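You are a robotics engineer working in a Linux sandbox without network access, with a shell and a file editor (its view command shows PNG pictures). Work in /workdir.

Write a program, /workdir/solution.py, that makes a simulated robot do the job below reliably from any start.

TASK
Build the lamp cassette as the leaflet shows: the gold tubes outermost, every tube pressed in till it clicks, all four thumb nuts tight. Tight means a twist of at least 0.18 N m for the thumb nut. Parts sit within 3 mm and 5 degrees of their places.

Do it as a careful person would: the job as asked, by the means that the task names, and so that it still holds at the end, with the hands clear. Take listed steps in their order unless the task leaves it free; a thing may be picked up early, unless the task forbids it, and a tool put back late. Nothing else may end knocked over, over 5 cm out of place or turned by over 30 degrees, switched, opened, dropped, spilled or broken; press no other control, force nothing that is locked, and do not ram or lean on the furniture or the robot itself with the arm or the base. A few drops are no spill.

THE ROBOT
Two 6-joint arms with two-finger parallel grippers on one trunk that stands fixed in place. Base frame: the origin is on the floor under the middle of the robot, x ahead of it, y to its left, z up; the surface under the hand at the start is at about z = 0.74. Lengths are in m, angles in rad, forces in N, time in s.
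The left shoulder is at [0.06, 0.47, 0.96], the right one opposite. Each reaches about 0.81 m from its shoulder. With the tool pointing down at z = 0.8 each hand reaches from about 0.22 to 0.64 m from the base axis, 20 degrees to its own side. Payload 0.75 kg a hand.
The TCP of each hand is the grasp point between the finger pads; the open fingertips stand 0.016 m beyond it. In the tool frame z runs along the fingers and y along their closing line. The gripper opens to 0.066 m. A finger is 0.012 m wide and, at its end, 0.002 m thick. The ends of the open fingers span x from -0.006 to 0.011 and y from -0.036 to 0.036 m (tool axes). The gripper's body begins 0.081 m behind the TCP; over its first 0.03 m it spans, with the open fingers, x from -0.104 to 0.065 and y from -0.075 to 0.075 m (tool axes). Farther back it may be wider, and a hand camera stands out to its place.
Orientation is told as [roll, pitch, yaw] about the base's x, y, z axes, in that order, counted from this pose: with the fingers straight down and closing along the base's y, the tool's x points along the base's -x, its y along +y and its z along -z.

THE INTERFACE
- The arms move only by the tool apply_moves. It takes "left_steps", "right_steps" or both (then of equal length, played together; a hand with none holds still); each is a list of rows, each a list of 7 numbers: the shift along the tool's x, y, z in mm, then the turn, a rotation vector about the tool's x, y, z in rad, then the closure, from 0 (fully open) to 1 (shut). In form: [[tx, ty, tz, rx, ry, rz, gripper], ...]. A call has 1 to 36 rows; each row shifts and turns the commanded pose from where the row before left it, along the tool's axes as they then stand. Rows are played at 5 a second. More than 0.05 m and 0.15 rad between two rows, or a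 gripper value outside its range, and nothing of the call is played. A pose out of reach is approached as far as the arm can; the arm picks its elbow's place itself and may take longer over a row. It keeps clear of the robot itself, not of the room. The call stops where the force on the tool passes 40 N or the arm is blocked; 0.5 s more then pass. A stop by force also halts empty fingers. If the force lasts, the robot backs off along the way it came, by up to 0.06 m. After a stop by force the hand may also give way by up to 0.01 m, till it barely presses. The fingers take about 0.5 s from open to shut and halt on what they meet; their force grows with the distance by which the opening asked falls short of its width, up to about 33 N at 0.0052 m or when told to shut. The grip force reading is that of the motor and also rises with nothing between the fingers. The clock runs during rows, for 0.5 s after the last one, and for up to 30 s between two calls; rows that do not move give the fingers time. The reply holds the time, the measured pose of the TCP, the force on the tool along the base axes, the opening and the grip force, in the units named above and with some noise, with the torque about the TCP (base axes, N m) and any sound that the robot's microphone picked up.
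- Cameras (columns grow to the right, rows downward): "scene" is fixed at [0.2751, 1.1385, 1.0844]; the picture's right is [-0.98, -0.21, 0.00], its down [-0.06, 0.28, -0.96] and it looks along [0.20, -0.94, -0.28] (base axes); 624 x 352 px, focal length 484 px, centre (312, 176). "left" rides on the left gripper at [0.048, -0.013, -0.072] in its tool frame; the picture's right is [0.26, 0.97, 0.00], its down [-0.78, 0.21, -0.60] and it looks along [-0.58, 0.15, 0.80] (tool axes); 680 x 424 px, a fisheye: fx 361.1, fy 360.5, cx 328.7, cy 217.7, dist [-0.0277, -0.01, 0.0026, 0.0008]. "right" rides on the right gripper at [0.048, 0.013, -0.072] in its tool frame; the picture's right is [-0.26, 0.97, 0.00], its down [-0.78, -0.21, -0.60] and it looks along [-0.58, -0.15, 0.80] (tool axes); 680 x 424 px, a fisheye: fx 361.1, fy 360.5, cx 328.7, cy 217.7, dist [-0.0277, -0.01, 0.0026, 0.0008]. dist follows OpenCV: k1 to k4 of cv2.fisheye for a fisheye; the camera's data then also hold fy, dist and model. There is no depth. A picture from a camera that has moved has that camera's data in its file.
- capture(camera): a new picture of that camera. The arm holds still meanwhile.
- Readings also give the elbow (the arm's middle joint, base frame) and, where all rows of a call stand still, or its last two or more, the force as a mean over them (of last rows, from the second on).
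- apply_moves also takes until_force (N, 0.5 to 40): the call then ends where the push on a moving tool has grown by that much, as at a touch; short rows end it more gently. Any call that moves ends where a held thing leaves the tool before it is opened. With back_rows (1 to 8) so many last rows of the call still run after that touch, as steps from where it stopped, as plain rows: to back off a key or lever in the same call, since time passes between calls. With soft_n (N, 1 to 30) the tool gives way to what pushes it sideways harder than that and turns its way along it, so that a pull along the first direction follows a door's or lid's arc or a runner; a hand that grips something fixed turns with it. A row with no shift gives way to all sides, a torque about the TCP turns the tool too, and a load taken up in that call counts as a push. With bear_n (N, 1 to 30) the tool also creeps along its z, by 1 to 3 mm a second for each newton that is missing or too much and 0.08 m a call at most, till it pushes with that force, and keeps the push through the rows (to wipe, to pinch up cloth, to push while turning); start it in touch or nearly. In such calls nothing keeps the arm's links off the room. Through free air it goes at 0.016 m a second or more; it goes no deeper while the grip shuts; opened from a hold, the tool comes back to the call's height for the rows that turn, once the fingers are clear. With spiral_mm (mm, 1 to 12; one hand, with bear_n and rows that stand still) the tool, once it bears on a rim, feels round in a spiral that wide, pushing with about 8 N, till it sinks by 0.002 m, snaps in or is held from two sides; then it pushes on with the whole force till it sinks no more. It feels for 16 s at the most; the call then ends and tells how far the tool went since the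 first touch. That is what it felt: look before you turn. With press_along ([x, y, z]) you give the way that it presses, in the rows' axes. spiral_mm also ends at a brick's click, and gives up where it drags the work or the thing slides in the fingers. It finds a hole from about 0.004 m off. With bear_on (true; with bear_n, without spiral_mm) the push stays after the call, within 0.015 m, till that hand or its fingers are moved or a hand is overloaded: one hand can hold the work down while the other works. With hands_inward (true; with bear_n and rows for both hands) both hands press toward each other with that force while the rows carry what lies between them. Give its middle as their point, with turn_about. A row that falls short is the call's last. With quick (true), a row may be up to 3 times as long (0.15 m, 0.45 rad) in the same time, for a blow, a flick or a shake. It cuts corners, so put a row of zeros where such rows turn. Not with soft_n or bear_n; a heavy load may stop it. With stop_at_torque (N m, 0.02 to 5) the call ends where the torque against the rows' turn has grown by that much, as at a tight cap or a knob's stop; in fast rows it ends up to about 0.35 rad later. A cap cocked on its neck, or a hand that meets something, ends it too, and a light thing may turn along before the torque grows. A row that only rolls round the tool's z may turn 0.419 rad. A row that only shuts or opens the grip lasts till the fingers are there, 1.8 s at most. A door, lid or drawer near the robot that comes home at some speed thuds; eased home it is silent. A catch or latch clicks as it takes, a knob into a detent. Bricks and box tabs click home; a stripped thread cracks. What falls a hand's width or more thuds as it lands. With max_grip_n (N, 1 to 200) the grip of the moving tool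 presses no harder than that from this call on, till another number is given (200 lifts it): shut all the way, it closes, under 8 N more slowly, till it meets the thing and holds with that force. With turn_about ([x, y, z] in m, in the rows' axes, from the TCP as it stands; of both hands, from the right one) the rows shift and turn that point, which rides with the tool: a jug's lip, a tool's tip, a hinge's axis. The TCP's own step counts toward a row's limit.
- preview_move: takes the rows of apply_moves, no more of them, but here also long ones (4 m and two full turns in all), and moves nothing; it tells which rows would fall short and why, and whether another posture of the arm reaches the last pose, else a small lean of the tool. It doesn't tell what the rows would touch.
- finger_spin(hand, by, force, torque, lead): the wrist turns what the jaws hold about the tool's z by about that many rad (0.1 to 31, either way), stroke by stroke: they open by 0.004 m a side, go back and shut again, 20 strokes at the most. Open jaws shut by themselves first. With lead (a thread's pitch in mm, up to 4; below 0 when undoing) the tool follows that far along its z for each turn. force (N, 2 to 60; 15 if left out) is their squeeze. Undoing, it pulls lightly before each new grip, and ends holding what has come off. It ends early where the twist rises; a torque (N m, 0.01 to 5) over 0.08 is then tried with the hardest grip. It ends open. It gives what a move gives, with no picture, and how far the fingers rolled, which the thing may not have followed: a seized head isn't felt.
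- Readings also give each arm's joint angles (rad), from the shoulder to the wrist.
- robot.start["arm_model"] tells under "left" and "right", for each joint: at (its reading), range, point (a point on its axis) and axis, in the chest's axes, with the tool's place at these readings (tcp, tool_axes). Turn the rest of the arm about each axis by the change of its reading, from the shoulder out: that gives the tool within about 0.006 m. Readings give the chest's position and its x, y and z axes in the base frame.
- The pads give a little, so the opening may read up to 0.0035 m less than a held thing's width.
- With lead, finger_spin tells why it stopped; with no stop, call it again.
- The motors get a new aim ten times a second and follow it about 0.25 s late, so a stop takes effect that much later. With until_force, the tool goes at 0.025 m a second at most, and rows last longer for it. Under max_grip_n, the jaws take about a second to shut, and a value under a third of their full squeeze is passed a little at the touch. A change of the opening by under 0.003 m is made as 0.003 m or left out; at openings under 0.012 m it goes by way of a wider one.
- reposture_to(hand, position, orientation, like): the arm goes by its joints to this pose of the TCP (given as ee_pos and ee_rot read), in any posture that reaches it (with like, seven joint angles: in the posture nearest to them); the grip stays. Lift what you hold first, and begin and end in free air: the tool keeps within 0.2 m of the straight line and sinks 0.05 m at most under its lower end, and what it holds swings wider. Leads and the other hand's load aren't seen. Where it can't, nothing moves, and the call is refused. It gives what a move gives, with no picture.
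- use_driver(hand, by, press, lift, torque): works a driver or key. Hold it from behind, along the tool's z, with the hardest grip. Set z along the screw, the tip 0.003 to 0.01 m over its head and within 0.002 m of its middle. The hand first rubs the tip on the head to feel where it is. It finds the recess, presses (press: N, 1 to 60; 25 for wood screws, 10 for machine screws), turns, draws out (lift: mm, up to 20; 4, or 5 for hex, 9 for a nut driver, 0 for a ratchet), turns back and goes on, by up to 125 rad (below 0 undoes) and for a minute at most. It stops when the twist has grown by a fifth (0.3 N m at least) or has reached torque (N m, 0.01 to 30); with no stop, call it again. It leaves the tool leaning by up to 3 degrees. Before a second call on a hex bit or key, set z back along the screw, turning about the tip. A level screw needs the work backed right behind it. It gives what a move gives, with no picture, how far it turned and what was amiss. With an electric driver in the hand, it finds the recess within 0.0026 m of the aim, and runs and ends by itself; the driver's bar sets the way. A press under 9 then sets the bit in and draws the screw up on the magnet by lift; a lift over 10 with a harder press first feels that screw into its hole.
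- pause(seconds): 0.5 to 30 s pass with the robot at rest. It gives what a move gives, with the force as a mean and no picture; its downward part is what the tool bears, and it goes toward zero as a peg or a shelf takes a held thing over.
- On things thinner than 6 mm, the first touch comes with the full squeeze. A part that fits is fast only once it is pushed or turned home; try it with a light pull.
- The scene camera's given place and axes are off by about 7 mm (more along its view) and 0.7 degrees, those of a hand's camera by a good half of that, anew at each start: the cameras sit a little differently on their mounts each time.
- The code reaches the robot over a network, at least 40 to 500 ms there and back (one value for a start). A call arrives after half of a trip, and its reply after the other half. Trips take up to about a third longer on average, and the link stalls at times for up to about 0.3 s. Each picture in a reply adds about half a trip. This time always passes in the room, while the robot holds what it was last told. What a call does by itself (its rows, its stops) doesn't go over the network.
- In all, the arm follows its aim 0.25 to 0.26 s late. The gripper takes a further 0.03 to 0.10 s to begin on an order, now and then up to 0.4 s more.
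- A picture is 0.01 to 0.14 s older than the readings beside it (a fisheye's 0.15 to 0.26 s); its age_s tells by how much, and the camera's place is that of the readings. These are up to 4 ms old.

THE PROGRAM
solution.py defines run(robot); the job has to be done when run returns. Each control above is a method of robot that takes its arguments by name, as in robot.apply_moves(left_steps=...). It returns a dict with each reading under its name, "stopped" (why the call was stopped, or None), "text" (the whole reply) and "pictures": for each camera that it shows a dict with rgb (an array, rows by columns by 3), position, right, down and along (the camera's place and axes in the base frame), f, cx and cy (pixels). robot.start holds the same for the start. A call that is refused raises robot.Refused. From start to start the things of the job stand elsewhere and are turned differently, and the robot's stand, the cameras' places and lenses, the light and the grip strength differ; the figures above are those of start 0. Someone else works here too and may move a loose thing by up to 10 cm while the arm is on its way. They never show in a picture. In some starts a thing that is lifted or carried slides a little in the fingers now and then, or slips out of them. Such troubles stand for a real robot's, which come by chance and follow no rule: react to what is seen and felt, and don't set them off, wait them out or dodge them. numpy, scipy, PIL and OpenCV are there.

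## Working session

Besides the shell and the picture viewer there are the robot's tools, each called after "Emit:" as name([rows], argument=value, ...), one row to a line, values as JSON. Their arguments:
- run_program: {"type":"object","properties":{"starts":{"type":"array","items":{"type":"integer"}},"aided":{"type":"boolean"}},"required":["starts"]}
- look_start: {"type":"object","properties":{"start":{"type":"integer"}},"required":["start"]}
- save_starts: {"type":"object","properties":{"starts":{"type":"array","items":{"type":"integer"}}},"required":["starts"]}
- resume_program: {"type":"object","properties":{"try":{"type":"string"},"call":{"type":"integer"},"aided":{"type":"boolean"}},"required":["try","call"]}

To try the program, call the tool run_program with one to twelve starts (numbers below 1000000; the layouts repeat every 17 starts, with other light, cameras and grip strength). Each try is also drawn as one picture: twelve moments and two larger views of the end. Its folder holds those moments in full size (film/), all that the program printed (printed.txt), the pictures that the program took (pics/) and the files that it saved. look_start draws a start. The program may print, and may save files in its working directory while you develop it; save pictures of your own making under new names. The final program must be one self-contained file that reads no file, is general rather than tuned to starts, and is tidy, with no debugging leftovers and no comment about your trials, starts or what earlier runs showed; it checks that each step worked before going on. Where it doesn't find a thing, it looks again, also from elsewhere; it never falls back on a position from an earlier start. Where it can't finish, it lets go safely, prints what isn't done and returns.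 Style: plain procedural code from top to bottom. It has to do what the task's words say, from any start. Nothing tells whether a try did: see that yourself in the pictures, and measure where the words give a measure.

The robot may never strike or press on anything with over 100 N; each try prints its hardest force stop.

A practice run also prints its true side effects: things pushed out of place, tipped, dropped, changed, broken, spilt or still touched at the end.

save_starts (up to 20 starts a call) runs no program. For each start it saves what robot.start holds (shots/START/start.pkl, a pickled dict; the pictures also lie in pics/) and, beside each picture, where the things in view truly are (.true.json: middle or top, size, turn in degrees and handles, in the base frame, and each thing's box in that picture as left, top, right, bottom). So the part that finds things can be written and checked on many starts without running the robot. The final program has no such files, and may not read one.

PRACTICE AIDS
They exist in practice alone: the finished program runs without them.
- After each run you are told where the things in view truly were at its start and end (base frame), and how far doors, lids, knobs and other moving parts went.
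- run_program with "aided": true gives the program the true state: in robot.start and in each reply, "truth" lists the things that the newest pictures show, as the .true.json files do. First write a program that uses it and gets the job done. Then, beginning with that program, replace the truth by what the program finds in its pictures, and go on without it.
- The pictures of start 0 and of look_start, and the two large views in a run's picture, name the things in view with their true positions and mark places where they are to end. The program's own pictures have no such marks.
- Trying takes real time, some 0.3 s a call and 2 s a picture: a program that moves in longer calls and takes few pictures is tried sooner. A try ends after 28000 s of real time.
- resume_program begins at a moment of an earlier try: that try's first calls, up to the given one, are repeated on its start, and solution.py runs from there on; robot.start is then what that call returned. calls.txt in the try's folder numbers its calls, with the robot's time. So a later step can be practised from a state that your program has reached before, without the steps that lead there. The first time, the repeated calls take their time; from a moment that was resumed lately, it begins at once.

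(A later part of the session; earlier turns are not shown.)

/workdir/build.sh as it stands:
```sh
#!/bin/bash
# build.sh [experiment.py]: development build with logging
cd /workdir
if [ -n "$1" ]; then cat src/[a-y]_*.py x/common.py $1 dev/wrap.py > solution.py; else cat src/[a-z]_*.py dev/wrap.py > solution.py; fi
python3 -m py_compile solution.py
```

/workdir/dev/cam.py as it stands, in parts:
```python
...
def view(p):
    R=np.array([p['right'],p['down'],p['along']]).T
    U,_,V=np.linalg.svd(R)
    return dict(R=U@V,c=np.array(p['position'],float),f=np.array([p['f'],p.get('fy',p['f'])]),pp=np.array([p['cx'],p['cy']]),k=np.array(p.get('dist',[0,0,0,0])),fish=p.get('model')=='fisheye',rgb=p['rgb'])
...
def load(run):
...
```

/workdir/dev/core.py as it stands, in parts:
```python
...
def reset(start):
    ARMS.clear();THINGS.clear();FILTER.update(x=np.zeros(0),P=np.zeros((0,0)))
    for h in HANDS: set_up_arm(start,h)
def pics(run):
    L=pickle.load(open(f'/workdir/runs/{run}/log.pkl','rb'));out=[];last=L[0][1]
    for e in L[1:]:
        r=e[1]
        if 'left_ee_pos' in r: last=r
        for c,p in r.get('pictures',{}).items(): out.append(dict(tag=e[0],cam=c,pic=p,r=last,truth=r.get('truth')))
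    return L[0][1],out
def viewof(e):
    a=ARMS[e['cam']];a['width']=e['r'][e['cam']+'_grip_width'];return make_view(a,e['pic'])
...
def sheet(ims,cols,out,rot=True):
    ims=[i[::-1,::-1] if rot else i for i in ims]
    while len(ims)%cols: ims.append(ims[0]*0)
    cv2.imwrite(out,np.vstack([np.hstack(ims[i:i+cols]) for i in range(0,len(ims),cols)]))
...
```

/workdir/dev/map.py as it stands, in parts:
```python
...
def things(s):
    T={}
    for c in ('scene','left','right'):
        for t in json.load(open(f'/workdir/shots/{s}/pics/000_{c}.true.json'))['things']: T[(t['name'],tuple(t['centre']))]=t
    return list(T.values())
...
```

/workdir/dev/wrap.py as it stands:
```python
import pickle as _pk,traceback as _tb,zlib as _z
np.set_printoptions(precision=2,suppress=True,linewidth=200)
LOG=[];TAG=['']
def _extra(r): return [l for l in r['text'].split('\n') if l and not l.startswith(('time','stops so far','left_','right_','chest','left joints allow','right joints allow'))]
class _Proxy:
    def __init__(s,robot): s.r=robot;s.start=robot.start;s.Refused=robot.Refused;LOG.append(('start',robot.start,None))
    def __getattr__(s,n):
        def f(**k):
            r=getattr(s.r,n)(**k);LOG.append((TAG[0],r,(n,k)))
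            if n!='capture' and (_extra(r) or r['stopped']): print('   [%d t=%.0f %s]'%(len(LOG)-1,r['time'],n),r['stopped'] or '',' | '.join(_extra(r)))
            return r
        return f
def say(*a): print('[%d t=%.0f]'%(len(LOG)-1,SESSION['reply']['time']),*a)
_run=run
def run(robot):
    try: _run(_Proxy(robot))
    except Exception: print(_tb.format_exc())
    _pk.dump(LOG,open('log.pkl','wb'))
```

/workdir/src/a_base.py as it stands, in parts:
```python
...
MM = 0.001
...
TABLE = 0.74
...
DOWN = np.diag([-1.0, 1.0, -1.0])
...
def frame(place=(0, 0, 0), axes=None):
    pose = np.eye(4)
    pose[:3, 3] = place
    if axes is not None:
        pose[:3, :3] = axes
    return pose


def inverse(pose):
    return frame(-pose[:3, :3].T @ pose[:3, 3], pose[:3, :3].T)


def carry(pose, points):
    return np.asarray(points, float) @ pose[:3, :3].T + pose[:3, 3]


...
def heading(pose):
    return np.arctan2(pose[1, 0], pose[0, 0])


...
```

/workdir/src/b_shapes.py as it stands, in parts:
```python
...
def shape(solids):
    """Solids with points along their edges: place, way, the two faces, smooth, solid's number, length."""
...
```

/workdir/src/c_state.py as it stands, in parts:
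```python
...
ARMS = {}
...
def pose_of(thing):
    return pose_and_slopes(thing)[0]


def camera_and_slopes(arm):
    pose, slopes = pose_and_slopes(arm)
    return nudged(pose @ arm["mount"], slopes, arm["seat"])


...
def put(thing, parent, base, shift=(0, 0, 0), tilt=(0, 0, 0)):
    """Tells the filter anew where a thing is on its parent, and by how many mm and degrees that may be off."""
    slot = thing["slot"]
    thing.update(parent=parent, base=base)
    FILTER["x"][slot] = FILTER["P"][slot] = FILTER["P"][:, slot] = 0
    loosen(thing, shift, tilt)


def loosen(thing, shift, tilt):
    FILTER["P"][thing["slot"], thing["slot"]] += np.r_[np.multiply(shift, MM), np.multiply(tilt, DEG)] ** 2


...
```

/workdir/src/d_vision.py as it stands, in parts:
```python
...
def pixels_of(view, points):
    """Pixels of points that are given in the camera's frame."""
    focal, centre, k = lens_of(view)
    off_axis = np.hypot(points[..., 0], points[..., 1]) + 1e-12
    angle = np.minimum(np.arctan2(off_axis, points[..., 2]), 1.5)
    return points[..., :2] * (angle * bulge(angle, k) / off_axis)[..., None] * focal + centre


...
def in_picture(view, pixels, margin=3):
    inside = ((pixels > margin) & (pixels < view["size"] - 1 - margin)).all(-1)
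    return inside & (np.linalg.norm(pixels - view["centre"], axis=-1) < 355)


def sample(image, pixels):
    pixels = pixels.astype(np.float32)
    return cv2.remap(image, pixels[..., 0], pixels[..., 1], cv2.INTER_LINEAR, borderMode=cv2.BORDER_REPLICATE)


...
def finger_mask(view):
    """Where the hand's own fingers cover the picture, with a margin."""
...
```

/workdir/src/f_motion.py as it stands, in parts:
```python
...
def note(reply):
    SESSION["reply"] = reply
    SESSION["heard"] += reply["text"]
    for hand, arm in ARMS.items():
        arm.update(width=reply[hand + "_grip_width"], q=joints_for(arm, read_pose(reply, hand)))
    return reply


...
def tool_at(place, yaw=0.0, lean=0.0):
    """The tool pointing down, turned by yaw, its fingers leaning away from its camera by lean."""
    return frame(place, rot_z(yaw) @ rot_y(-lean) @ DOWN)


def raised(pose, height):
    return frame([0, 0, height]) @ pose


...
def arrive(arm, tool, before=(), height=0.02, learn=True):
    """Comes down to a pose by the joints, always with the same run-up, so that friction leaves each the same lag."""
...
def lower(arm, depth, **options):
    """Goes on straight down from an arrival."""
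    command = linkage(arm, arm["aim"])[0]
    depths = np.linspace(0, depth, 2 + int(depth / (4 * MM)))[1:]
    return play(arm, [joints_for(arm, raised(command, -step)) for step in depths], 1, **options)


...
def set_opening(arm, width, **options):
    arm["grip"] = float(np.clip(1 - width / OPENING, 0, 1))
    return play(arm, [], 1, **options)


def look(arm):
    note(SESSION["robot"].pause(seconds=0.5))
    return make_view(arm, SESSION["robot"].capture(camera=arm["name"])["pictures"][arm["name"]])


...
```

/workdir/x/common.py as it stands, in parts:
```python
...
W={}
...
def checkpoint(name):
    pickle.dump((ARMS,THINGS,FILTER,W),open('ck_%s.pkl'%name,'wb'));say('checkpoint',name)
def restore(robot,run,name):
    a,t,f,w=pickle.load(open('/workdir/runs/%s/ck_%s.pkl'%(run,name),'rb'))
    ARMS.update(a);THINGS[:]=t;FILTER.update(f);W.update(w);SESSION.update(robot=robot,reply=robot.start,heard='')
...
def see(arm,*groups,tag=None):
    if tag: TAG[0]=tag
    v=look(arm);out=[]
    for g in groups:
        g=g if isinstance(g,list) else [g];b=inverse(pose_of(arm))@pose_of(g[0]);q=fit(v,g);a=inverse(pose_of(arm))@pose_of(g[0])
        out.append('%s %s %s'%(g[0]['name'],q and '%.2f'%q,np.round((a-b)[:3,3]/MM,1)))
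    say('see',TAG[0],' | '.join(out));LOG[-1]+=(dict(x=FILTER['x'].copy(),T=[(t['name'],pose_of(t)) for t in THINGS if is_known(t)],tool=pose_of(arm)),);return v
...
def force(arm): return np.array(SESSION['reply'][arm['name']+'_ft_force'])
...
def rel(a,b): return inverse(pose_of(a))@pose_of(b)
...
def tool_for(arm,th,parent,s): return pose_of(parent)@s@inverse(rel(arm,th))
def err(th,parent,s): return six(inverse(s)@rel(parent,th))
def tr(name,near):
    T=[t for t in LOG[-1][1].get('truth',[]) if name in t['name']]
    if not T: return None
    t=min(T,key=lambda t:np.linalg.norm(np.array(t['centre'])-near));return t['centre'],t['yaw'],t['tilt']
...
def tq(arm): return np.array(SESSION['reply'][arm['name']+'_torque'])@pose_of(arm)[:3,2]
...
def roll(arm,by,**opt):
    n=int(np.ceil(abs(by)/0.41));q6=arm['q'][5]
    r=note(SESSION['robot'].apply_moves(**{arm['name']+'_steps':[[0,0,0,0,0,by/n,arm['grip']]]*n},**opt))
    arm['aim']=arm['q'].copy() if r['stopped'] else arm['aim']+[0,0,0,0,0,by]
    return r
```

View /workdir/v/o.png

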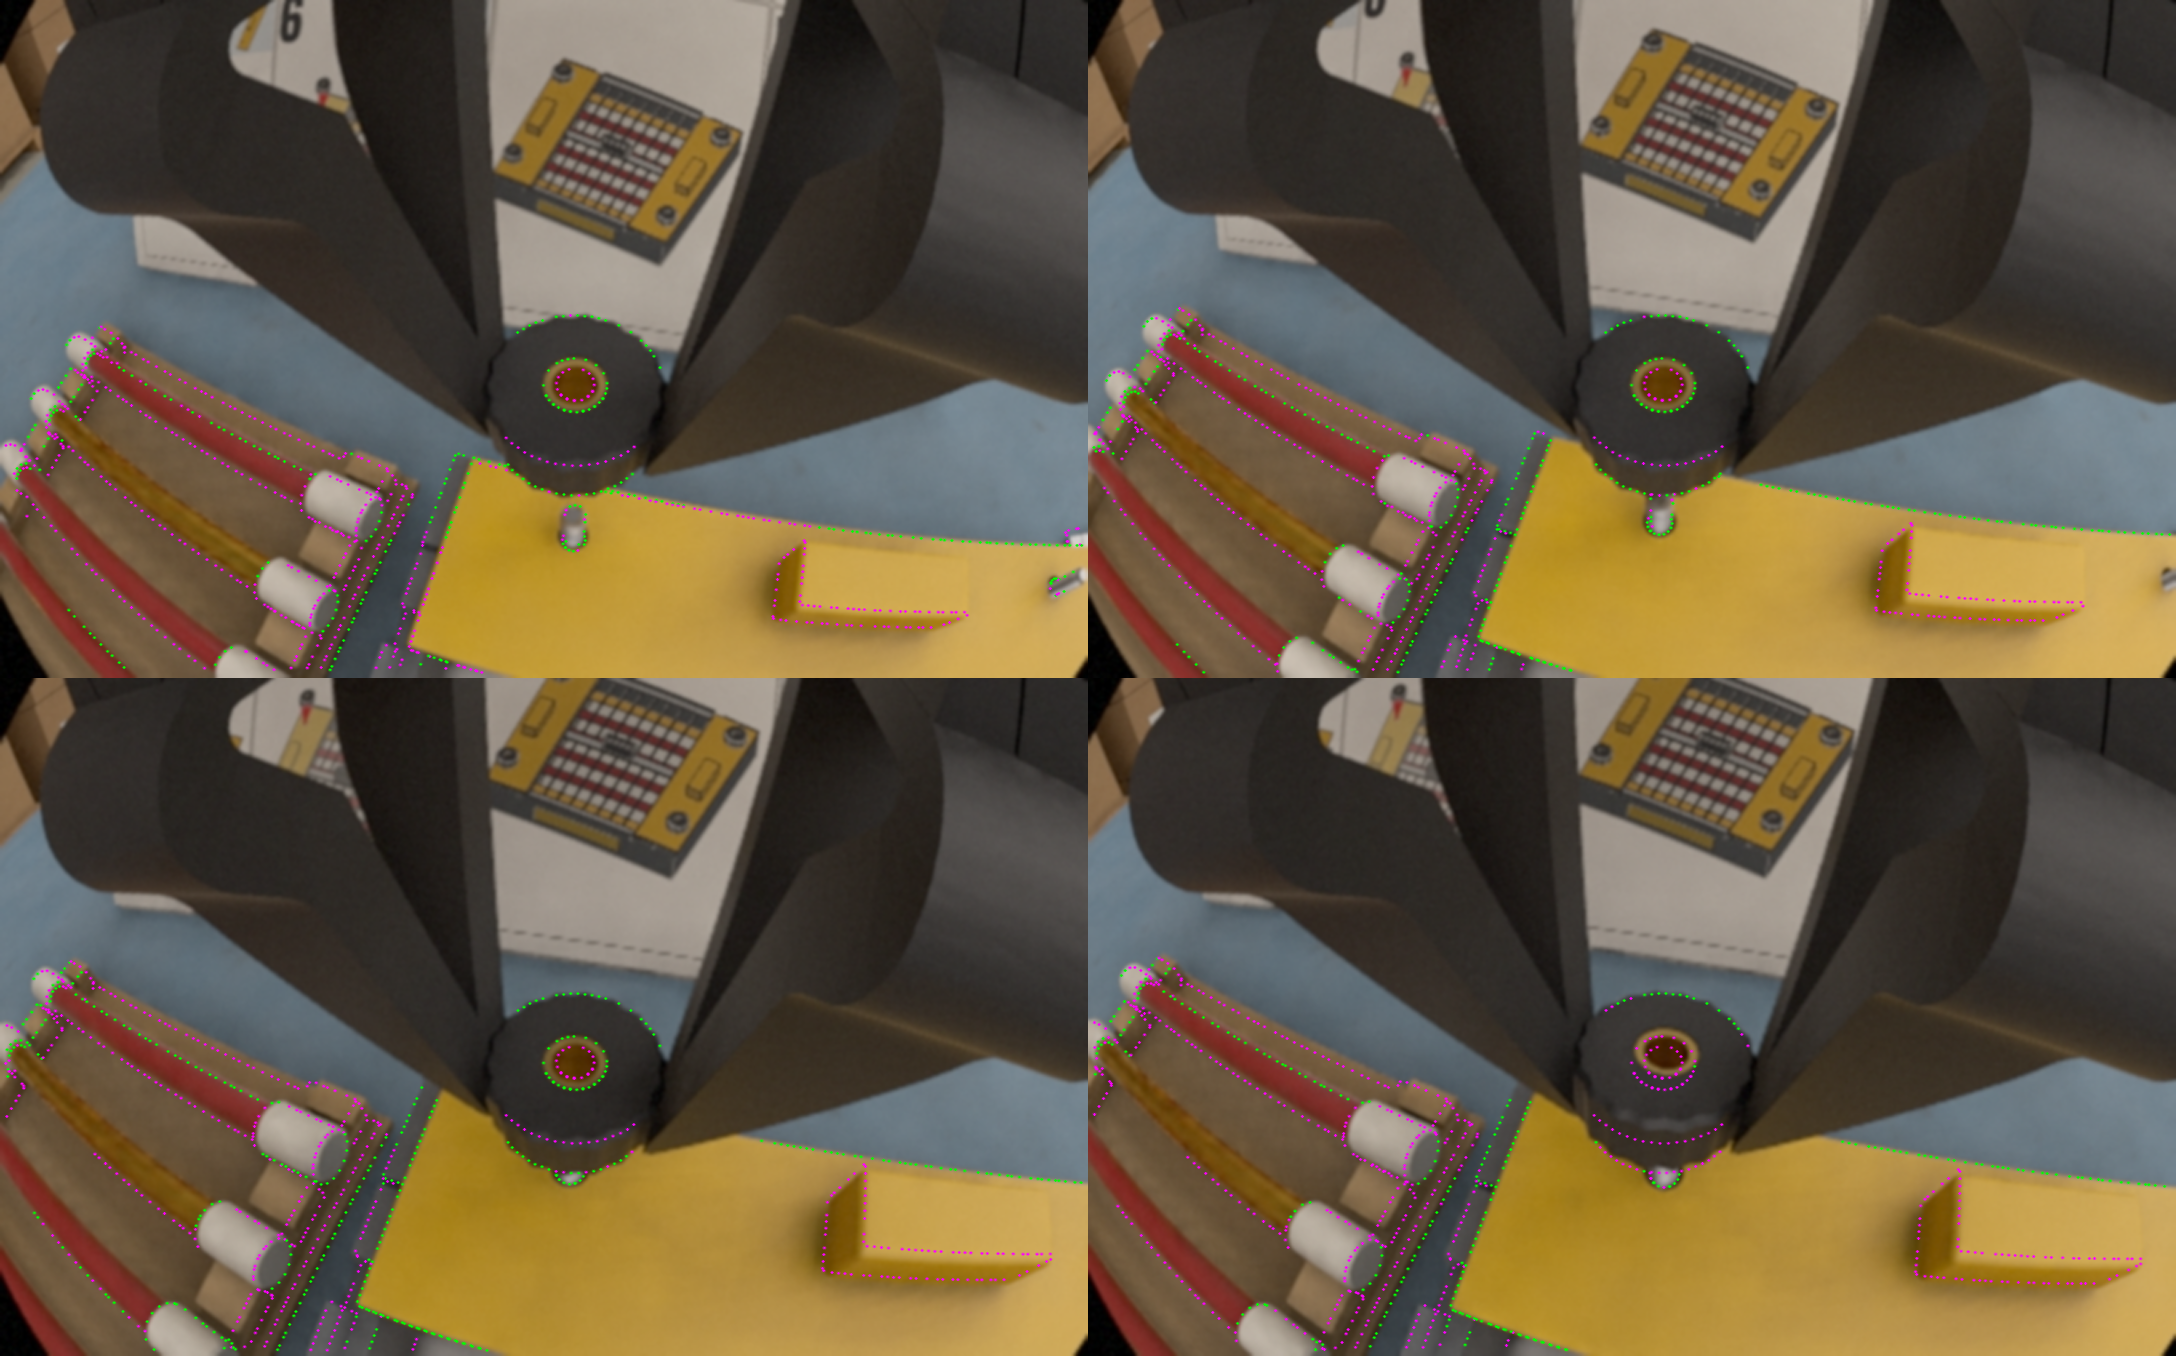

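```bash
cd /workdir && cat > x/nut3.py <<'EOF'
def run(robot):
    restore(robot,'029_start16','nut');L=ARMS['left'];H=W['housing'];C=W['covers'][0];s=W['s'];N=W['N']
    for dx,dy in ((-0.7,0.8),(-1.2,0.8),(-0.7,1.3),(-0.2,0.8)):
        T=frame(pose_of(H)[:3,:3]@[dx*MM,dy*MM,0])@tool_for(L,N,H,s)
        arrive(L,raised(T,-0.002),learn=False,height=0.02);a=err(N,H,s)[:3];f=force(L);note(robot.pause(seconds=0.6));e=err(N,H,s);print(dx,dy,a,f,e[:3],force(L))
        if e[2]<-3: break
    for k in range(5):
        lower(L,0.002);say(err(N,H,s)[:3],force(L))
    see(L,H,C,N,tag='down');say(err(N,H,s),tr('nut',pose_of(N)[:3,3]),L['q']);checkpoint('down')
    for k in range(3):
        set_opening(L,0.033);roll(L,-2.7-L['aim'][5]);say('open',err(N,H,s)[:3],force(L),tq(L));set_opening(L,0);say('shut',L['width'],force(L),tq(L))
        for j in range(4):
            r=roll(L,1.35,stop_at_torque=0.15);say('q6 %.3f'%L['q'][5],pose_of(L)[:3,3]/MM,L['width'],force(L),'%.3f'%tq(L))
            if r['stopped']: break
        TAG[0]='turn';look(L);say(tr('nut',pose_of(N)[:3,3]),tr('housing',pose_of(N)[:3,3]))
        if r['stopped']: break
    checkpoint('turned')
EOF
./build.sh x/nut3.py
```

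```text
(no output)
```

Emit:
resume_program(try="029_start16", call=84, aided=true)

```text
start 16: the program ran to its end; ended at 152 s after 37 calls; force stops 0; side effects: cover nut is still touched; picture: runs/030_start16/film.png
truly, at the start (base frame, m): cassette housing middle [0.399, 0.074, 0.771], turned -1.0 degrees; wire guard middle [0.446, -0.159, 0.753], turned -83.0 degrees; end cover middle [0.454, 0.577, 0.75], turned 7.0 degrees; end cover middle [0.43, -0.389, 0.75], turned -128.0 degrees; gold quartz tube middle [0.379, 0.324, 0.761], turned -96.0 degrees; ruby quartz tube middle [0.345, 0.327, 0.761], turned -96.0 degrees; ruby quartz tube middle [0.413, 0.321, 0.761], turned -96.0 degrees; ruby quartz tube middle [0.514, 0.311, 0.761], turned -96.0 degrees; ruby quartz tube middle [0.447, 0.318, 0.761], turned -96.0 degrees; gold quartz tube middle [0.481, 0.314, 0.761], turned -96.0 degrees; thumb nut middle [0.266, 0.442, 0.749], turned -104.0 degrees; thumb nut middle [0.376, 0.578, 0.749], turned -103.0 degrees; thumb nut middle [0.267, 0.494, 0.749], turned 154.0 degrees; thumb nut middle [0.247, 0.254, 0.749], turned 47.0 degrees; lamp cradle middle [0.431, 0.319, 0.749], turned -96.0 degrees; cassette leaflet middle [0.697, 0.222, 0.873], turned -87.0 degrees
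truly, at the end (base frame, m): cassette housing middle [0.398, 0.075, 0.771], turned 0.0 degrees; wire guard middle [0.446, -0.159, 0.753], turned -83.0 degrees; end cover middle [0.497, 0.074, 0.795], turned 0.0 degrees; end cover middle [0.43, -0.389, 0.75], turned -128.0 degrees; gold quartz tube middle [0.379, 0.324, 0.761], turned -96.0 degrees; ruby quartz tube middle [0.345, 0.327, 0.761], turned -96.0 degrees; ruby quartz tube middle [0.413, 0.321, 0.761], turned -96.0 degrees; ruby quartz tube middle [0.514, 0.311, 0.761], turned -96.0 degrees; ruby quartz tube middle [0.447, 0.318, 0.761], turned -96.0 degrees; gold quartz tube middle [0.481, 0.314, 0.761], turned -96.0 degrees; thumb nut middle [0.266, 0.442, 0.749], turned -104.0 degrees; thumb nut middle [0.376, 0.578, 0.749], turned -103.0 degrees; thumb nut middle [0.267, 0.494, 0.749], turned 154.0 degrees; thumb nut middle [0.509, 0.154, 0.8], turned -153.0 degrees; lamp cradle middle [0.431, 0.319, 0.749], turned -96.0 degrees; cassette leaflet middle [0.697, 0.222, 0.873], turned -87.0 degrees
-0.7 0.8 [-1.01  1.1  -1.75] [ 4.3 -3.3  3.8] [-1.09  1.3  -3.35] [ 2.7 -2.   5.7]
[4 t=108] [-1.09  1.2  -4.85] [ 2.9 -2.8  5.2]
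[5 t=109] [-1.01  1.24 -6.97] [ 3.3 -1.9  5.2]
[6 t=110] [-1.21  1.02 -9.67] [ 5.4 -2.4  4.1]
[7 t=111] [-1.12  1.12 -9.77] [-2.1 -0.1  8.9]
[8 t=112] [-1.02  1.02 -9.77] [-0.8 -0.5 10.6]
[10 t=113] see down housing 0.24 [0.2 0.5 0.1] | cover 0.71 [0.2 0.1 0.3] | nut 0.93 [0. 0. 0.]
[10 t=113] [-0.85  0.66 -9.6  -0.36  0.57  0.32] ([0.509, 0.154, 0.803], 46.0, 0) [-0.6   0.83  1.09 -0.03  1.18 -0.58]
[10 t=113] checkpoint down
[12 t=117] open [ -0.42   1.26 -14.63] [ 3.5 -3.3  3.7] 0.010621005120424881
[13 t=118] shut 0.024 [-0.1 -0.3  6.6] 0.049447650758138326
[14 t=120] q6 -1.363 [505.48 151.89 808.22] 0.024 [-2.2  0.   4.8] -0.071
[15 t=121] q6 -0.008 [505.36 152.89 807.71] 0.024 [-4.8  3.4  6.8] -0.041
[16 t=123] q6 1.340 [506.35 153.27 807.69] 0.024 [ 3.4 -2.2  6.3] -0.032
[17 t=124] q6 2.686 [506.77 152.26 807.61] 0.024 [-10.6   5.5   1.6] 0.039
[19 t=125] ([0.509, 0.154, 0.802], 100.0, 0) ([0.399, 0.075, 0.771], 0.0, 0)
[21 t=130] open [ -1.1    1.04 -17.27] [-1.2  0.3  2.9] 0.020533951472513436
[22 t=131] shut 0.0248 [ 1.3 -1.8  6.1] 0.0406314619771632
[23 t=133] q6 -1.364 [506.54 152.41 805.86] 0.0248 [-11.8   7.2  -0.6] -0.122
[24 t=134] q6 -0.013 [506.52 152.1  805.64] 0.0248 [-10.1   6.3   0.4] -0.073
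[25 t=136] q6 1.335 [506.44 152.21 805.46] 0.0248 [-5.1  2.   1.1] -0.052
[26 t=137] q6 2.689 [506.43 152.5  805.25] 0.0248 [-1.3  0.   2.5] -0.001
[28 t=138] ([0.509, 0.154, 0.801], 152.0, 0) ([0.399, 0.075, 0.771], 0.0, 0)
[30 t=143] open [ -1.45   1.86 -19.06] [-7.3  3.8  1.3] 0.049043236890634924
[31 t=144] shut 0.0232 [-5.8  3.9  0.8] 0.11948351929438598
[32 t=146] q6 -1.353 [506.82 153.09 803.84] 0.0232 [-2.6  2.2 -0.4] -0.071
[33 t=147] q6 -0.015 [507.01 152.19 803.64] 0.0232 [-7.   5.4 -0.3] -0.104
[34 t=149] q6 1.340 [506.11 151.91 803.44] 0.0232 [ 9.  -6.9  2.7] -0.081
[35 t=150] q6 2.690 [505.73 152.63 803.17] 0.0232 [ 2.3 -3.   3. ] -0.079
[37 t=152] ([0.509, 0.154, 0.8], -153.0, 0) ([0.398, 0.075, 0.771], 0.0, 0)
[37 t=152] checkpoint turned
```

```bash
cd /workdir && sed -n '1,3p;40,46p;82,86p' runs/029_start16/calls.txt
```

```text
1 4.0 s apply_moves
2 5.0 s reposture_to
3 7.3 s apply_moves
40 51.8 s apply_moves
41 52.8 s reposture_to
42 54.0 s pause
43 54.1 s capture
44 55.5 s apply_moves
45 56.5 s reposture_to
46 57.8 s apply_moves
82 101.5 s reposture_to
83 102.7 s pause
84 102.9 s capture
85 104.4 s apply_moves
86 105.4 s reposture_to
```

```bash
cd /workdir && cat > x/nut4.py <<'EOF'
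def run(robot):
    restore(robot,'030_start16','turned');L=ARMS['left'];H=W['housing'];C=W['covers'][0];s=W['s'];N=W['N']
    put(N,H,raised(s,-0.012),(0.5,0.5,1),(0.3,0.3,0))
    for k in range(7):
        set_opening(L,0.036);roll(L,-2.7-L['aim'][5]);yaw=heading(pose_of(L)@frame(axes=DOWN))
        arrive(L,tool_at(pose_of(N)[:3,3]+[0,0,0.0225],yaw),learn=False);loosen(N,(0,0,1),(0,0,0));see(L,[H,C],N,tag='open');say(err(N,H,s)[:3],tr('nut',pose_of(N)[:3,3]),rel(N,L)[:3,3]/MM)
        set_opening(L,0);t=[]
        for j in range(6):
            r=roll(L,0.9,stop_at_torque=0.12);t.append((L['q'][5],tq(L)))
            if r['stopped'] or 'twist' in r['text']: break
        say(np.array(t).T.round(3).tolist(),L['width'])
        if j<5 or r['stopped']: break
    checkpoint('snug')
    TAG[0]='snug';look(L);say(tr('nut',pose_of(N)[:3,3]),tr('housing',pose_of(N)[:3,3]))
    for j in range(12):
        if L['q'][5]>2.9: break
        r=roll(L,0.1);note(robot.pause(seconds=0.5));say('q6 %.3f tq %.3f'%(L['q'][5],tq(L)),force(L))
        if j%3==2: look(L);say(tr('nut',pose_of(N)[:3,3]),tr('housing',pose_of(N)[:3,3]))
EOF
./build.sh x/nut4.py
```

```text
(no output)
```

Emit:
resume_program(try="030_start16", call=121, aided=true)

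```text
start 16: the program ran to its end; ended at 265 s after 94 calls; force stops 0; side effects: cover nut is still touched; picture: runs/031_start16/film.png
truly, at the start (base frame, m): cassette housing middle [0.399, 0.074, 0.771], turned -1.0 degrees; wire guard middle [0.446, -0.159, 0.753], turned -83.0 degrees; end cover middle [0.454, 0.577, 0.75], turned 7.0 degrees; end cover middle [0.43, -0.389, 0.75], turned -128.0 degrees; gold quartz tube middle [0.379, 0.324, 0.761], turned -96.0 degrees; ruby quartz tube middle [0.345, 0.327, 0.761], turned -96.0 degrees; ruby quartz tube middle [0.413, 0.321, 0.761], turned -96.0 degrees; ruby quartz tube middle [0.514, 0.311, 0.761], turned -96.0 degrees; ruby quartz tube middle [0.447, 0.318, 0.761], turned -96.0 degrees; gold quartz tube middle [0.481, 0.314, 0.761], turned -96.0 degrees; thumb nut middle [0.266, 0.442, 0.749], turned -104.0 degrees; thumb nut middle [0.376, 0.578, 0.749], turned -103.0 degrees; thumb nut middle [0.267, 0.494, 0.749], turned 154.0 degrees; thumb nut middle [0.247, 0.254, 0.749], turned 47.0 degrees; lamp cradle middle [0.431, 0.319, 0.749], turned -96.0 degrees; cassette leaflet middle [0.697, 0.222, 0.873], turned -87.0 degrees
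truly, at the end (base frame, m): cassette housing middle [0.397, 0.077, 0.771], turned 1.0 degrees; wire guard middle [0.446, -0.159, 0.753], turned -83.0 degrees; end cover middle [0.496, 0.077, 0.795], turned 1.0 degrees; end cover middle [0.43, -0.389, 0.75], turned -128.0 degrees; gold quartz tube middle [0.379, 0.324, 0.761], turned -96.0 degrees; ruby quartz tube middle [0.345, 0.327, 0.761], turned -96.0 degrees; ruby quartz tube middle [0.413, 0.321, 0.761], turned -96.0 degrees; ruby quartz tube middle [0.514, 0.311, 0.761], turned -96.0 degrees; ruby quartz tube middle [0.447, 0.318, 0.761], turned -96.0 degrees; gold quartz tube middle [0.481, 0.314, 0.761], turned -96.0 degrees; thumb nut middle [0.266, 0.442, 0.749], turned -104.0 degrees; thumb nut middle [0.376, 0.578, 0.749], turned -103.0 degrees; thumb nut middle [0.267, 0.494, 0.749], turned 154.0 degrees; thumb nut middle [0.506, 0.158, 0.797], turned 17.0 degrees; cassette leaflet middle [0.697, 0.222, 0.873], turned -87.0 degrees; lamp cradle middle [0.431, 0.319, 0.749], turned -96.0 degrees
0.1 -0.9] | nut 0.91 [-1.5  0.7  0.2]
[6 t=160] [ -1.34   0.67 -12.06] ([0.509, 0.154, 0.8], -153.0, 0) [ 3.63 -2.19 21.79]
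[13 t=169] [[-1.798, -0.903, 0.002, 0.901, 1.804, 2.7], [-0.086, -0.11, -0.052, -0.051, -0.021, 0.001]] 0.0248
[19 t=177] see open housing 0.77 [ 0.2 -0.2 -0.1] | nut 0.86 [0.  0.1 0.7]
[19 t=177] [ -1.37   0.63 -12.77] ([0.509, 0.154, 0.799], -102.0, 0) [-0.13  1.91 21.55]
[26 t=186] [[-1.799, -0.901, 0.005, 0.907, 1.802, 2.71], [-0.068, -0.051, 0.001, -0.022, -0.125, -0.09]] 0.0243
[32 t=194] see open housing 0.67 [-1.5  0.5 -0.4] | nut 0.86 [-0.6  0.1  0.2]
[32 t=194] [ -1.48   0.75 -12.82] ([0.507, 0.156, 0.798], -47.0, 0) [ 1.78  0.13 21.36]
[39 t=204] [[-1.803, -0.898, -0.007, 0.9, 1.796, 2.695], [-0.068, -0.073, -0.032, -0.08, -0.018, -0.101]] 0.0248
[45 t=212] see open housing 0.74 [-0.3  0.5  0.3] | nut 0.88 [-0.3 -0.1  1.6]
[45 t=212] [ -1.44   0.8  -14.37] ([0.507, 0.156, 0.797], 4.0, 0) [ 0.78  0.52 22.83]
[52 t=222] [[-1.8, -0.898, -0.006, 0.906, 1.803, 2.701], [-0.01, 0.028, -0.037, -0.033, 0.006, -0.069]] 0.0243
[58 t=230] see open housing 0.76 [-0.2 -0.  -0.3] | nut 0.89 [-0.1 -0.1  0.7]
[58 t=230] [ -1.39   0.81 -15.1 ] ([0.507, 0.156, 0.797], 58.0, 0) [ 0.05  1.09 20.74]
   [60 t=233 apply_moves] stopped in row 3 (left hand): the torque grew by the amount asked; the commanded pose is now the measured one stopped in row 3 (left hand): the torque grew by the amount asked; the commanded pose is now the measured one
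[60 t=233] [[-2.312], [0.321]] 0.0243
[60 t=233] checkpoint snug
[62 t=234] ([0.507, 0.156, 0.797], 29.0, 0) ([0.398, 0.076, 0.771], 0.0, 0)
[64 t=236] q6 -2.269 tq -0.383 [10.2 -7.5  2.8]
[66 t=238] q6 -2.172 tq -0.413 [ 7.6 -5.9  0.1]
[68 t=240] q6 -2.075 tq -0.518 [-9.4  6.3 -3.9]
[70 t=242] ([0.507, 0.156, 0.797], 21.0, 0) ([0.397, 0.076, 0.771], 0.0, 0)
[72 t=244] q6 -1.974 tq -0.392 [ 4.5 -2.3  1.2]
[74 t=246] q6 -1.863 tq -0.272 [ 5.2 -3.6  0.9]
[76 t=248] q6 -1.766 tq -0.281 [-5.5  5.4 -4.5]
[78 t=249] ([0.507, 0.156, 0.797], 19.0, 0) ([0.397, 0.076, 0.771], 0.0, 0)
[80 t=252] q6 -1.653 tq -0.200 [ 2.9 -0.3 -1.4]
[82 t=254] q6 -1.559 tq -0.310 [-11.8   9.4  -5.5]
[84 t=256] q6 -1.473 tq -0.520 [ 0.1  1.9 -3.2]
[86 t=257] ([0.507, 0.157, 0.797], 18.0, 0) ([0.397, 0.076, 0.771], 0.0, 0)
[88 t=259] q6 -1.373 tq -0.500 [-2.4  4.8 -4.9]
[90 t=261] q6 -1.276 tq -0.479 [ 6.8 -2.  -3.7]
[92 t=263] q6 -1.167 tq -0.298 [12.1 -3.7 -2.8]
[94 t=265] ([0.506, 0.158, 0.797], 17.0, 0) ([0.397, 0.077, 0.771], 1.0, 0)
```

```bash
cd /workdir && cat x/survey.py && cat > dev/tv.py <<'EOF'
exec(open('/workdir/dev/core.py').read())
def top(view,z=0.0,res=2*MM,x0=0.1,x1=0.85,y0=-0.7,y1=0.9):
    X,Y=np.meshgrid(np.arange(x1,x0,-res),np.arange(y1,y0,-res),indexing='ij')
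    cam=camera_and_slopes(view['arm'])[0];px=pixels_of(view,carry(inverse(cam),np.stack([X,Y,X*0+TABLE+z],-1)))
    ok=in_picture(view,px)&(sample(finger_mask(view),px)==0)
    return sample(view['rgb'],px)*ok[...,None]
ims=[]
for run in sys.argv[1:]:
    st,P=pics(run);reset(st)
    for e in P:
        v=viewof(e);ims.append((255*(top(v)[:,:,::-1]/255)**0.8).astype(np.uint8))
    ims.append(cv2.resize(st['pictures']['scene']['rgb'][:,:,::-1],ims[-1].shape[1::-1]))
sheet(ims,2,'v/o.png',False)
EOF
python3 dev/tv.py 009_start12; python3 -c "
import pickle
L=pickle.load(open('/workdir/runs/031_start16/log.pkl','rb'))
print([t for t in L[-1][1]['truth'] if 'nut' in t['name'] or 'hous' in t['name']])"
```

```text
def run(robot):
    set_up(robot);L,R=ARMS['left'],ARMS['right']
    for arm,ys in((R,(-0.05,-0.22,-0.42)),(L,(0.08,0.26,0.44,0.62))):
        for y in ys:
            q=readings_for(arm,tool_at([0.27,y,1.02],0,-10*DEG));TAG[0]='S'
            follow(arm,[q],1);e=(arm['q']-q)*1000
            follow(arm,[q],1);say(e,(arm['q']-q)*1000)
            look(arm)
[{'name': 'cassette housing', 'centre': [0.397, 0.077, 0.771], 'size': [0.25, 0.234, 0.063], 'yaw': 1.0, 'tilt': 0, 'foot_top_z': [0.74, 0.803]}, {'name': 'thumb nut', 'centre': [0.266, 0.442, 0.749], 'size': [0.026, 0.025, 0.018], 'yaw': -104.0, 'tilt': 0, 'foot_top_z': [0.74, 0.758]}, {'name': 'thumb nut', 'centre': [0.376, 0.578, 0.749], 'size': [0.026, 0.025, 0.018], 'yaw': -103.0, 'tilt': 0, 'foot_top_z': [0.74, 0.758]}, {'name': 'thumb nut', 'centre': [0.267, 0.494, 0.749], 'size': [0.026, 0.025, 0.018], 'yaw': 154.0, 'tilt': 0, 'foot_top_z': [0.74, 0.758]}, {'name': 'thumb nut', 'centre': [0.506, 0.158, 0.797], 'size': [0.026, 0.025, 0.018], 'yaw': 17.0, 'tilt': 0, 'foot_top_z': [0.788, 0.806]}]
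```

View /workdir/v/o.png

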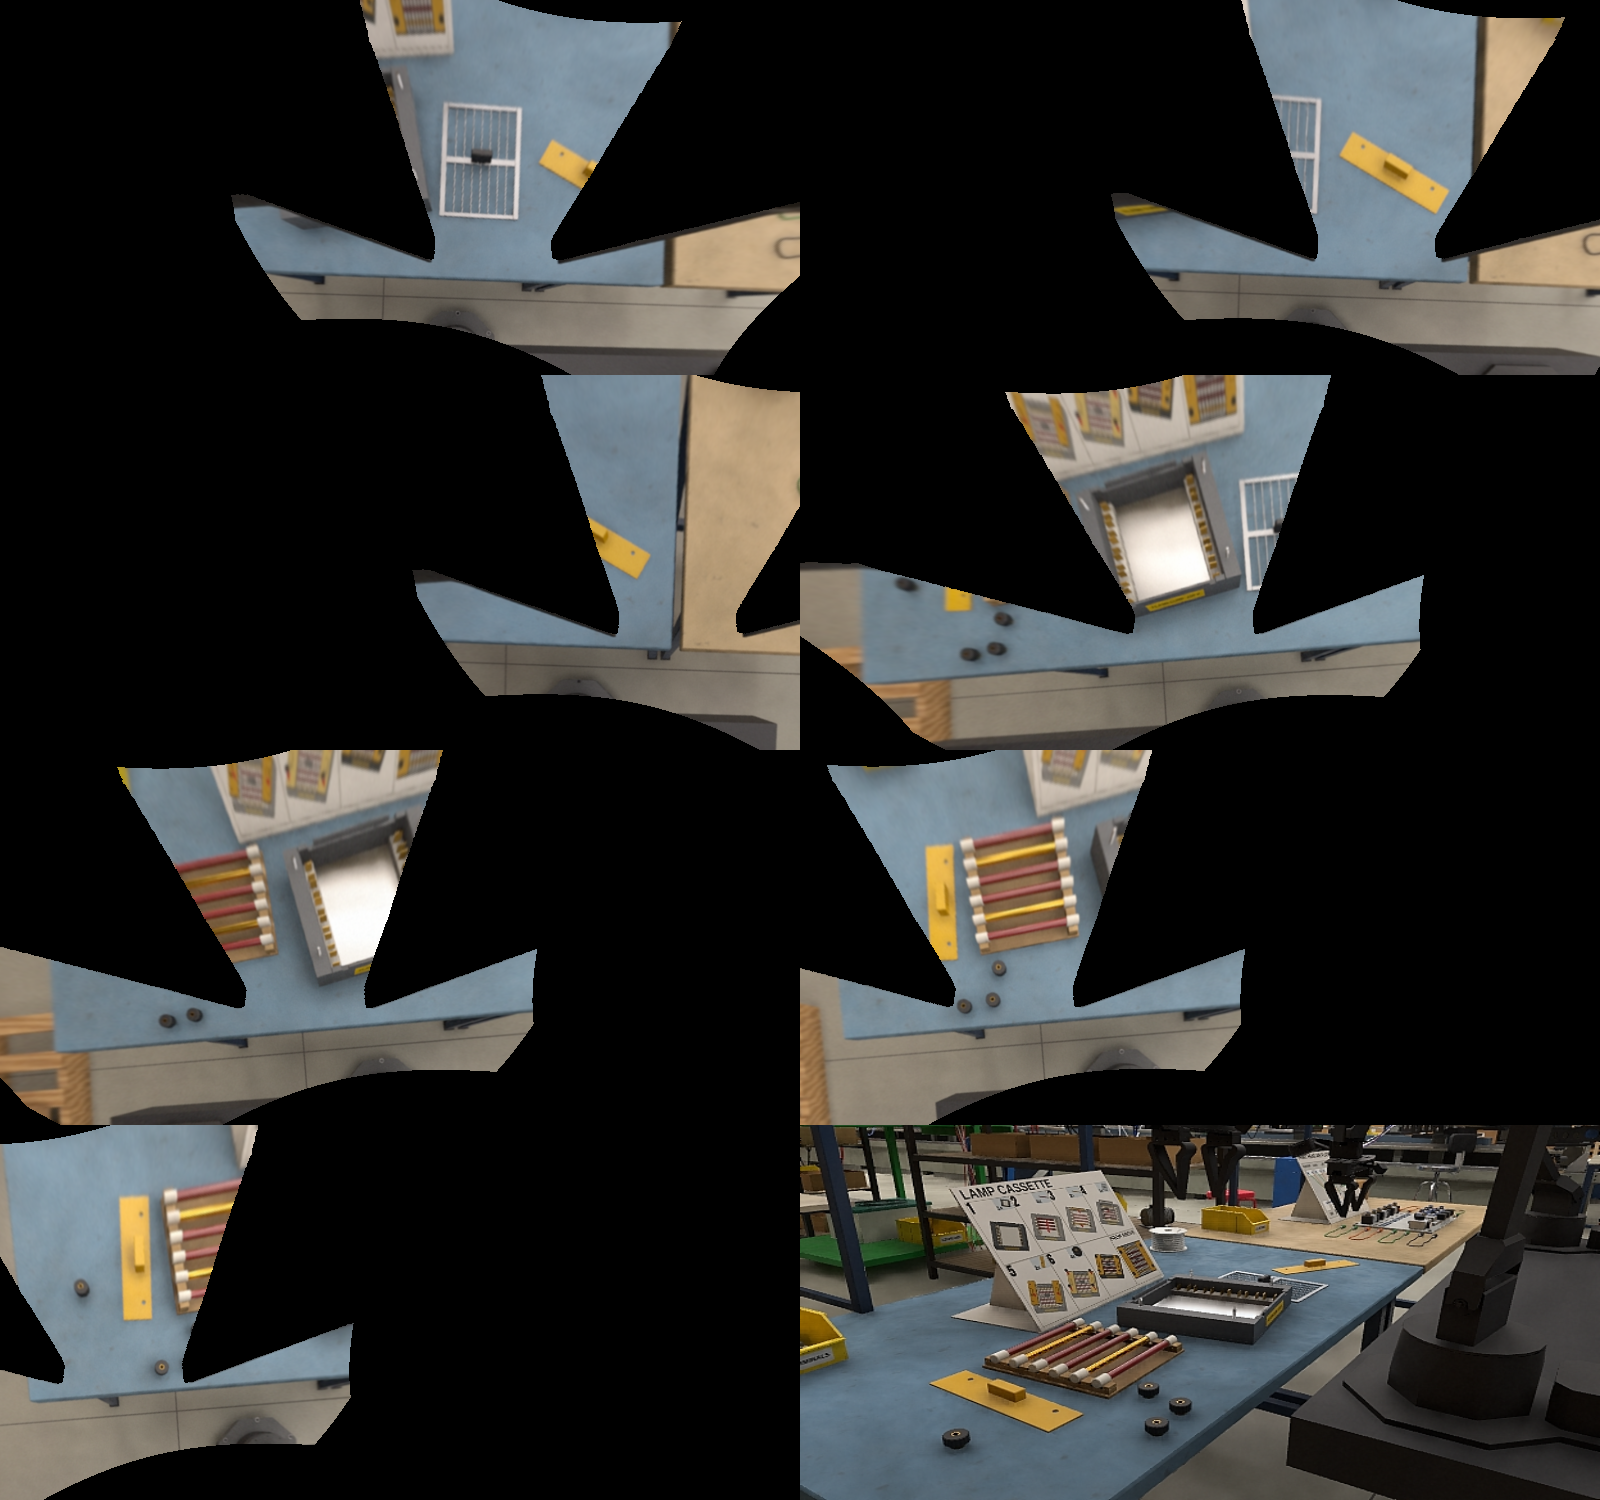

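```bash
cd /workdir && tail -28 runs/011_start16/printed.txt | cut -c1-250; cat > dev/rc.py <<'EOF'
import sys;sys.path.insert(0,'dev')
from map import *
for s in range(17):
    T=things(s);o='%2d '%s
    for t in sorted(T,key=lambda t:-t['centre'][1]):
        c=np.array(t['centre'])
        if t['name']=='end cover':
            sh=np.array([0.06,0.47*np.sign(c[1])]);d=c[:2]-sh;a=np.radians(t['yaw']);n=np.array([np.cos(a),np.sin(a)])
            best=[l for l in range(0,50,2) if np.linalg.norm(d-0.204*np.sin(np.radians(l))*n*np.sign(n@d))<0.578]
            o+=' cover %.2f along-lean %s |'%(np.linalg.norm(d),best[0] if best else None)
        if t['name']=='wire guard': o+=' guard %.2f yaw %4d|'%(np.linalg.norm(c[:2]-[0.06,-0.47]),t['yaw'])
        if 'housing' in t['name']: o+=' H %.3f %.3f %4d|'%(c[0],c[1],t['yaw'])
    o+=' nuts '+' '.join('%.2f'%np.linalg.norm(np.array(t['centre'][:2])-[0.06,0.47]) for t in T if 'nut' in t['name'])
    o+=' tube %.2f'%max(np.linalg.norm(np.array(t['centre'][:2])-[0.06,0.47]) for t in T if 'tube' in t['name'])
    print(o)
EOF
python3 dev/rc.py
```

```text
[24 t=32] see h15 housing 0.73 [ 0.  -0.1 -0.1] | ruby 0.89 [0.  0.  0.1]
[24 t=32] err [-0.67 -0.12 14.08  0.17 -0.16 -0.08]
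[24 t=32] checkpoint above
[26 t=34] see h10 housing 0.74 [-0.2  0.1 -0.2] | ruby 0.86 [0.1 0.  0.2]
[26 t=34] err [-0.57  1.86  7.39  0.2   0.27 -0.08] [-5.4  6.5  2.8] [([0.398, 0.059, 0.777], -1.0, 11)]
[28 t=35] see h6 housing 0.70 [ 0.  -0.2 -0.1] | ruby 0.92 [0.1 0.  0.1]
[28 t=35] err [ 1.07 -1.49  6.19  0.02 -0.41  0.03] [-6.6  8.3  2.5] [([0.4, 0.055, 0.776], -1.0, 10)]
[30 t=36] see h2 housing 0.70 [-0.1  0.2  0.2] | ruby 0.92 [0.  0.  0.1]
[30 t=36] err [ 0.44 -0.71  3.41 -0.32 -0.29  0.18] [ 2.8 -3.2  4.6] [([0.399, 0.056, 0.774], -1.0, 10)]
[32 t=38] see h-2 housing 0.67 [ 0.1  0.2 -0. ] | ruby 0.92 [-0.1  0.   0.2]
[32 t=38] err [ 1.12 -0.7  -0.59 -0.16 -0.39  0.27] [-14.3  16.    4.2] [([0.4, 0.056, 0.77], -1.0, 10)]
[34 t=40] see h-6 housing 0.69 [0.  0.1 0.1] | ruby 0.93 [ 0.   0.  -0.1]
[34 t=40] err [ 1.24 -1.15 -2.33 -0.17 -1.61  0.35] [-15.6  17.6   6.9] [([0.4, 0.056, 0.768], -1.0, 10)]
[34 t=40] checkpoint down
[36 t=41] see F5 housing 0.69 [-0.  -0.2  0. ] | ruby 0.93 [-0.   0.   0.1]
[36 t=41] err [ 1.38 -1.01 -2.65 -0.24 -1.78  0.41] [-4.5  5.1 17.4] [0.04 0.46 8.47]
   [37 t=43 apply_moves]  heard: snap
[38 t=43] see F10 housing 0.69 [-0.1  0.   0.2] | ruby 0.94 [-0.  -0.   0.1]
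[38 t=43] err [ 1.59 -0.98 -2.78 -0.32 -1.84  0.45] [ 0.   0.8 28.5] [0.   0.46 8.54]
[40 t=45] see F15 housing 0.69 [-0.1  0.2  0.2] | ruby 0.92 [0. 0. 0.]
[40 t=45] err [ 1.47 -1.06 -3.08 -0.42 -2.12  0.47] [ 0.1  0.  33.5] [0.01 0.47 8.55]
[42 t=47] see F20 housing 0.68 [-0.2  0.4  0.1] | ruby 0.49 [ 0.1  0.3 -0.5]
[42 t=47] err [ -0.86  -0.32 -10.05  -0.19  -1.54   0.24] [ 1.2 -1.8 36.5] [0.09 0.79 8.04]
   [43 t=48 apply_moves] stopped in row 2 (left hand): the force on the tool passed its limit at 40 N (the readings are from after the stop); the commanded pose is now the measured one stopped in row 2 (left hand): the force on the tool passed its li
[44 t=48] see F25 housing 0.68 [ 0.  -0.1 -0.5] | ruby 0.48 [-0.2  0.1  0.6]
[44 t=48] err [ -0.94  -0.26 -10.76  -0.2   -1.94   0.27] [-2.2  1.6  2.8] [-0.06  0.93  8.68]
[48 t=53] see end housing 0.85 [ 0.4 -0.8 -0.2] | ruby 0.98 [-1.  -0.2 -0.8]
[48 t=53] [ 1.   -0.15  0.74 -0.    0.51  0.12]
 0  cover 0.55 along-lean 0 | H 0.486 0.050  180| guard 0.46 yaw -107| cover 0.53 along-lean 0 | nuts 0.27 0.37 0.47 0.31 tube 0.52
 1  cover 0.44 along-lean 0 | H 0.536 0.099  -94| guard 0.56 yaw  -91| cover 0.48 along-lean 0 | nuts 0.35 0.31 0.38 0.41 tube 0.58
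 2  cover 0.44 along-lean 0 | H 0.433 0.060  -92| guard 0.50 yaw  -90| cover 0.32 along-lean 0 | nuts 0.21 0.35 0.34 0.30 tube 0.50
 3  cover 0.47 along-lean 0 | H 0.460 0.100  -90| guard 0.55 yaw    8| cover 0.35 along-lean 0 | nuts 0.30 0.32 0.31 0.69 tube 0.50
 4  cover 0.45 along-lean 0 | H 0.503 0.149   80| guard 0.66 yaw -178| cover 0.49 along-lean 0 | nuts 0.29 0.54 0.34 0.45 tube 0.57
 5  cover 0.30 along-lean 0 | H 0.443 0.047  -85| guard 0.47 yaw  -90| cover 0.32 along-lean 0 | nuts 0.55 0.20 0.33 0.47 tube 0.48
 6  cover 0.41 along-lean 0 | H 0.485 0.032  -97| guard 0.43 yaw  -90| cover 0.52 along-lean 0 | nuts 0.43 0.28 0.26 0.36 tube 0.56
 7  cover 0.45 along-lean 0 | H 0.443 0.106  -88| guard 0.50 yaw  -95| cover 0.32 along-lean 0 | nuts 0.40 0.61 0.19 0.30 tube 0.46
 8  cover 0.36 along-lean 0 | H 0.446 0.093  -84| guard 0.52 yaw  -89| cover 0.40 along-lean 0 | nuts 0.37 0.30 0.36 0.50 tube 0.50
 9  cover 0.53 along-lean 0 | H 0.512 0.107    1| guard 0.51 yaw -116| cover 0.48 along-lean 0 | nuts 0.32 0.28 0.33 0.40 tube 0.54
10  cover 0.53 along-lean 0 | H 0.481 0.097  -89| guard 0.59 yaw -112| cover 0.56 along-lean 0 | nuts 0.28 0.32 0.32 0.36 tube 0.59
11  cover 0.41 along-lean 0 | H 0.484 0.038  -19| guard 0.43 yaw   90| cover 0.43 along-lean 0 | nuts 0.24 0.23 0.32 0.32 tube 0.54
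12  cover 0.51 along-lean 0 | H 0.521 0.173  -79| guard 0.62 yaw  -90| cover 0.48 along-lean 0 | nuts 0.51 0.30 0.35 0.29 tube 0.58
13  cover 0.43 along-lean 0 | H 0.482 0.030  -85| guard 0.49 yaw  108| cover 0.44 along-lean 0 | nuts 0.28 0.56 0.35 0.25 tube 0.51
14  cover 0.45 along-lean 0 | H 0.516 0.086   -1| guard 0.53 yaw  -87| cover 0.58 along-lean 2 | nuts 0.33 0.33 0.44 0.39 tube 0.58
15  cover 0.40 along-lean 0 | H 0.325 0.153  179| guard 0.53 yaw   84| cover 0.34 along-lean 0 | nuts 0.16 0.17 0.49 0.21 tube 0.41
16  cover 0.41 along-lean 0 | H 0.399 0.074   -1| guard 0.50 yaw  -83| cover 0.38 along-lean 0 | nuts 0.21 0.33 0.21 0.29 tube 0.48
```

```bash
cd /workdir && cat > dev/z1.py <<'EOF'
exec(open('/workdir/dev/core.py').read())
ims=[]
for run,i,c in (('029_start16',29,(322,130)),('029_start16',33,(322,130)),('031_start16',19,(322,170)),('031_start16',58,(322,170)),('029_start16',19,(322,170)),('029_start16',9,(322,170))):
    G=pickle.load(open(f'runs/{run}/log.pkl','rb'));p=G[i][1]['pictures']['left']['rgb'][::-1,::-1,::-1]
    cx,cy=680-c[0],424-c[1]
    ims.append(cv2.resize((255*(p[cy-90:cy+90,cx-90:cx+90]/255)**0.7).astype(np.uint8),None,fx=3,fy=3,interpolation=cv2.INTER_CUBIC))
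sheet(ims,3,'v/o.png',False)
EOF
python3 dev/z1.py
```

```text
(no output)
```

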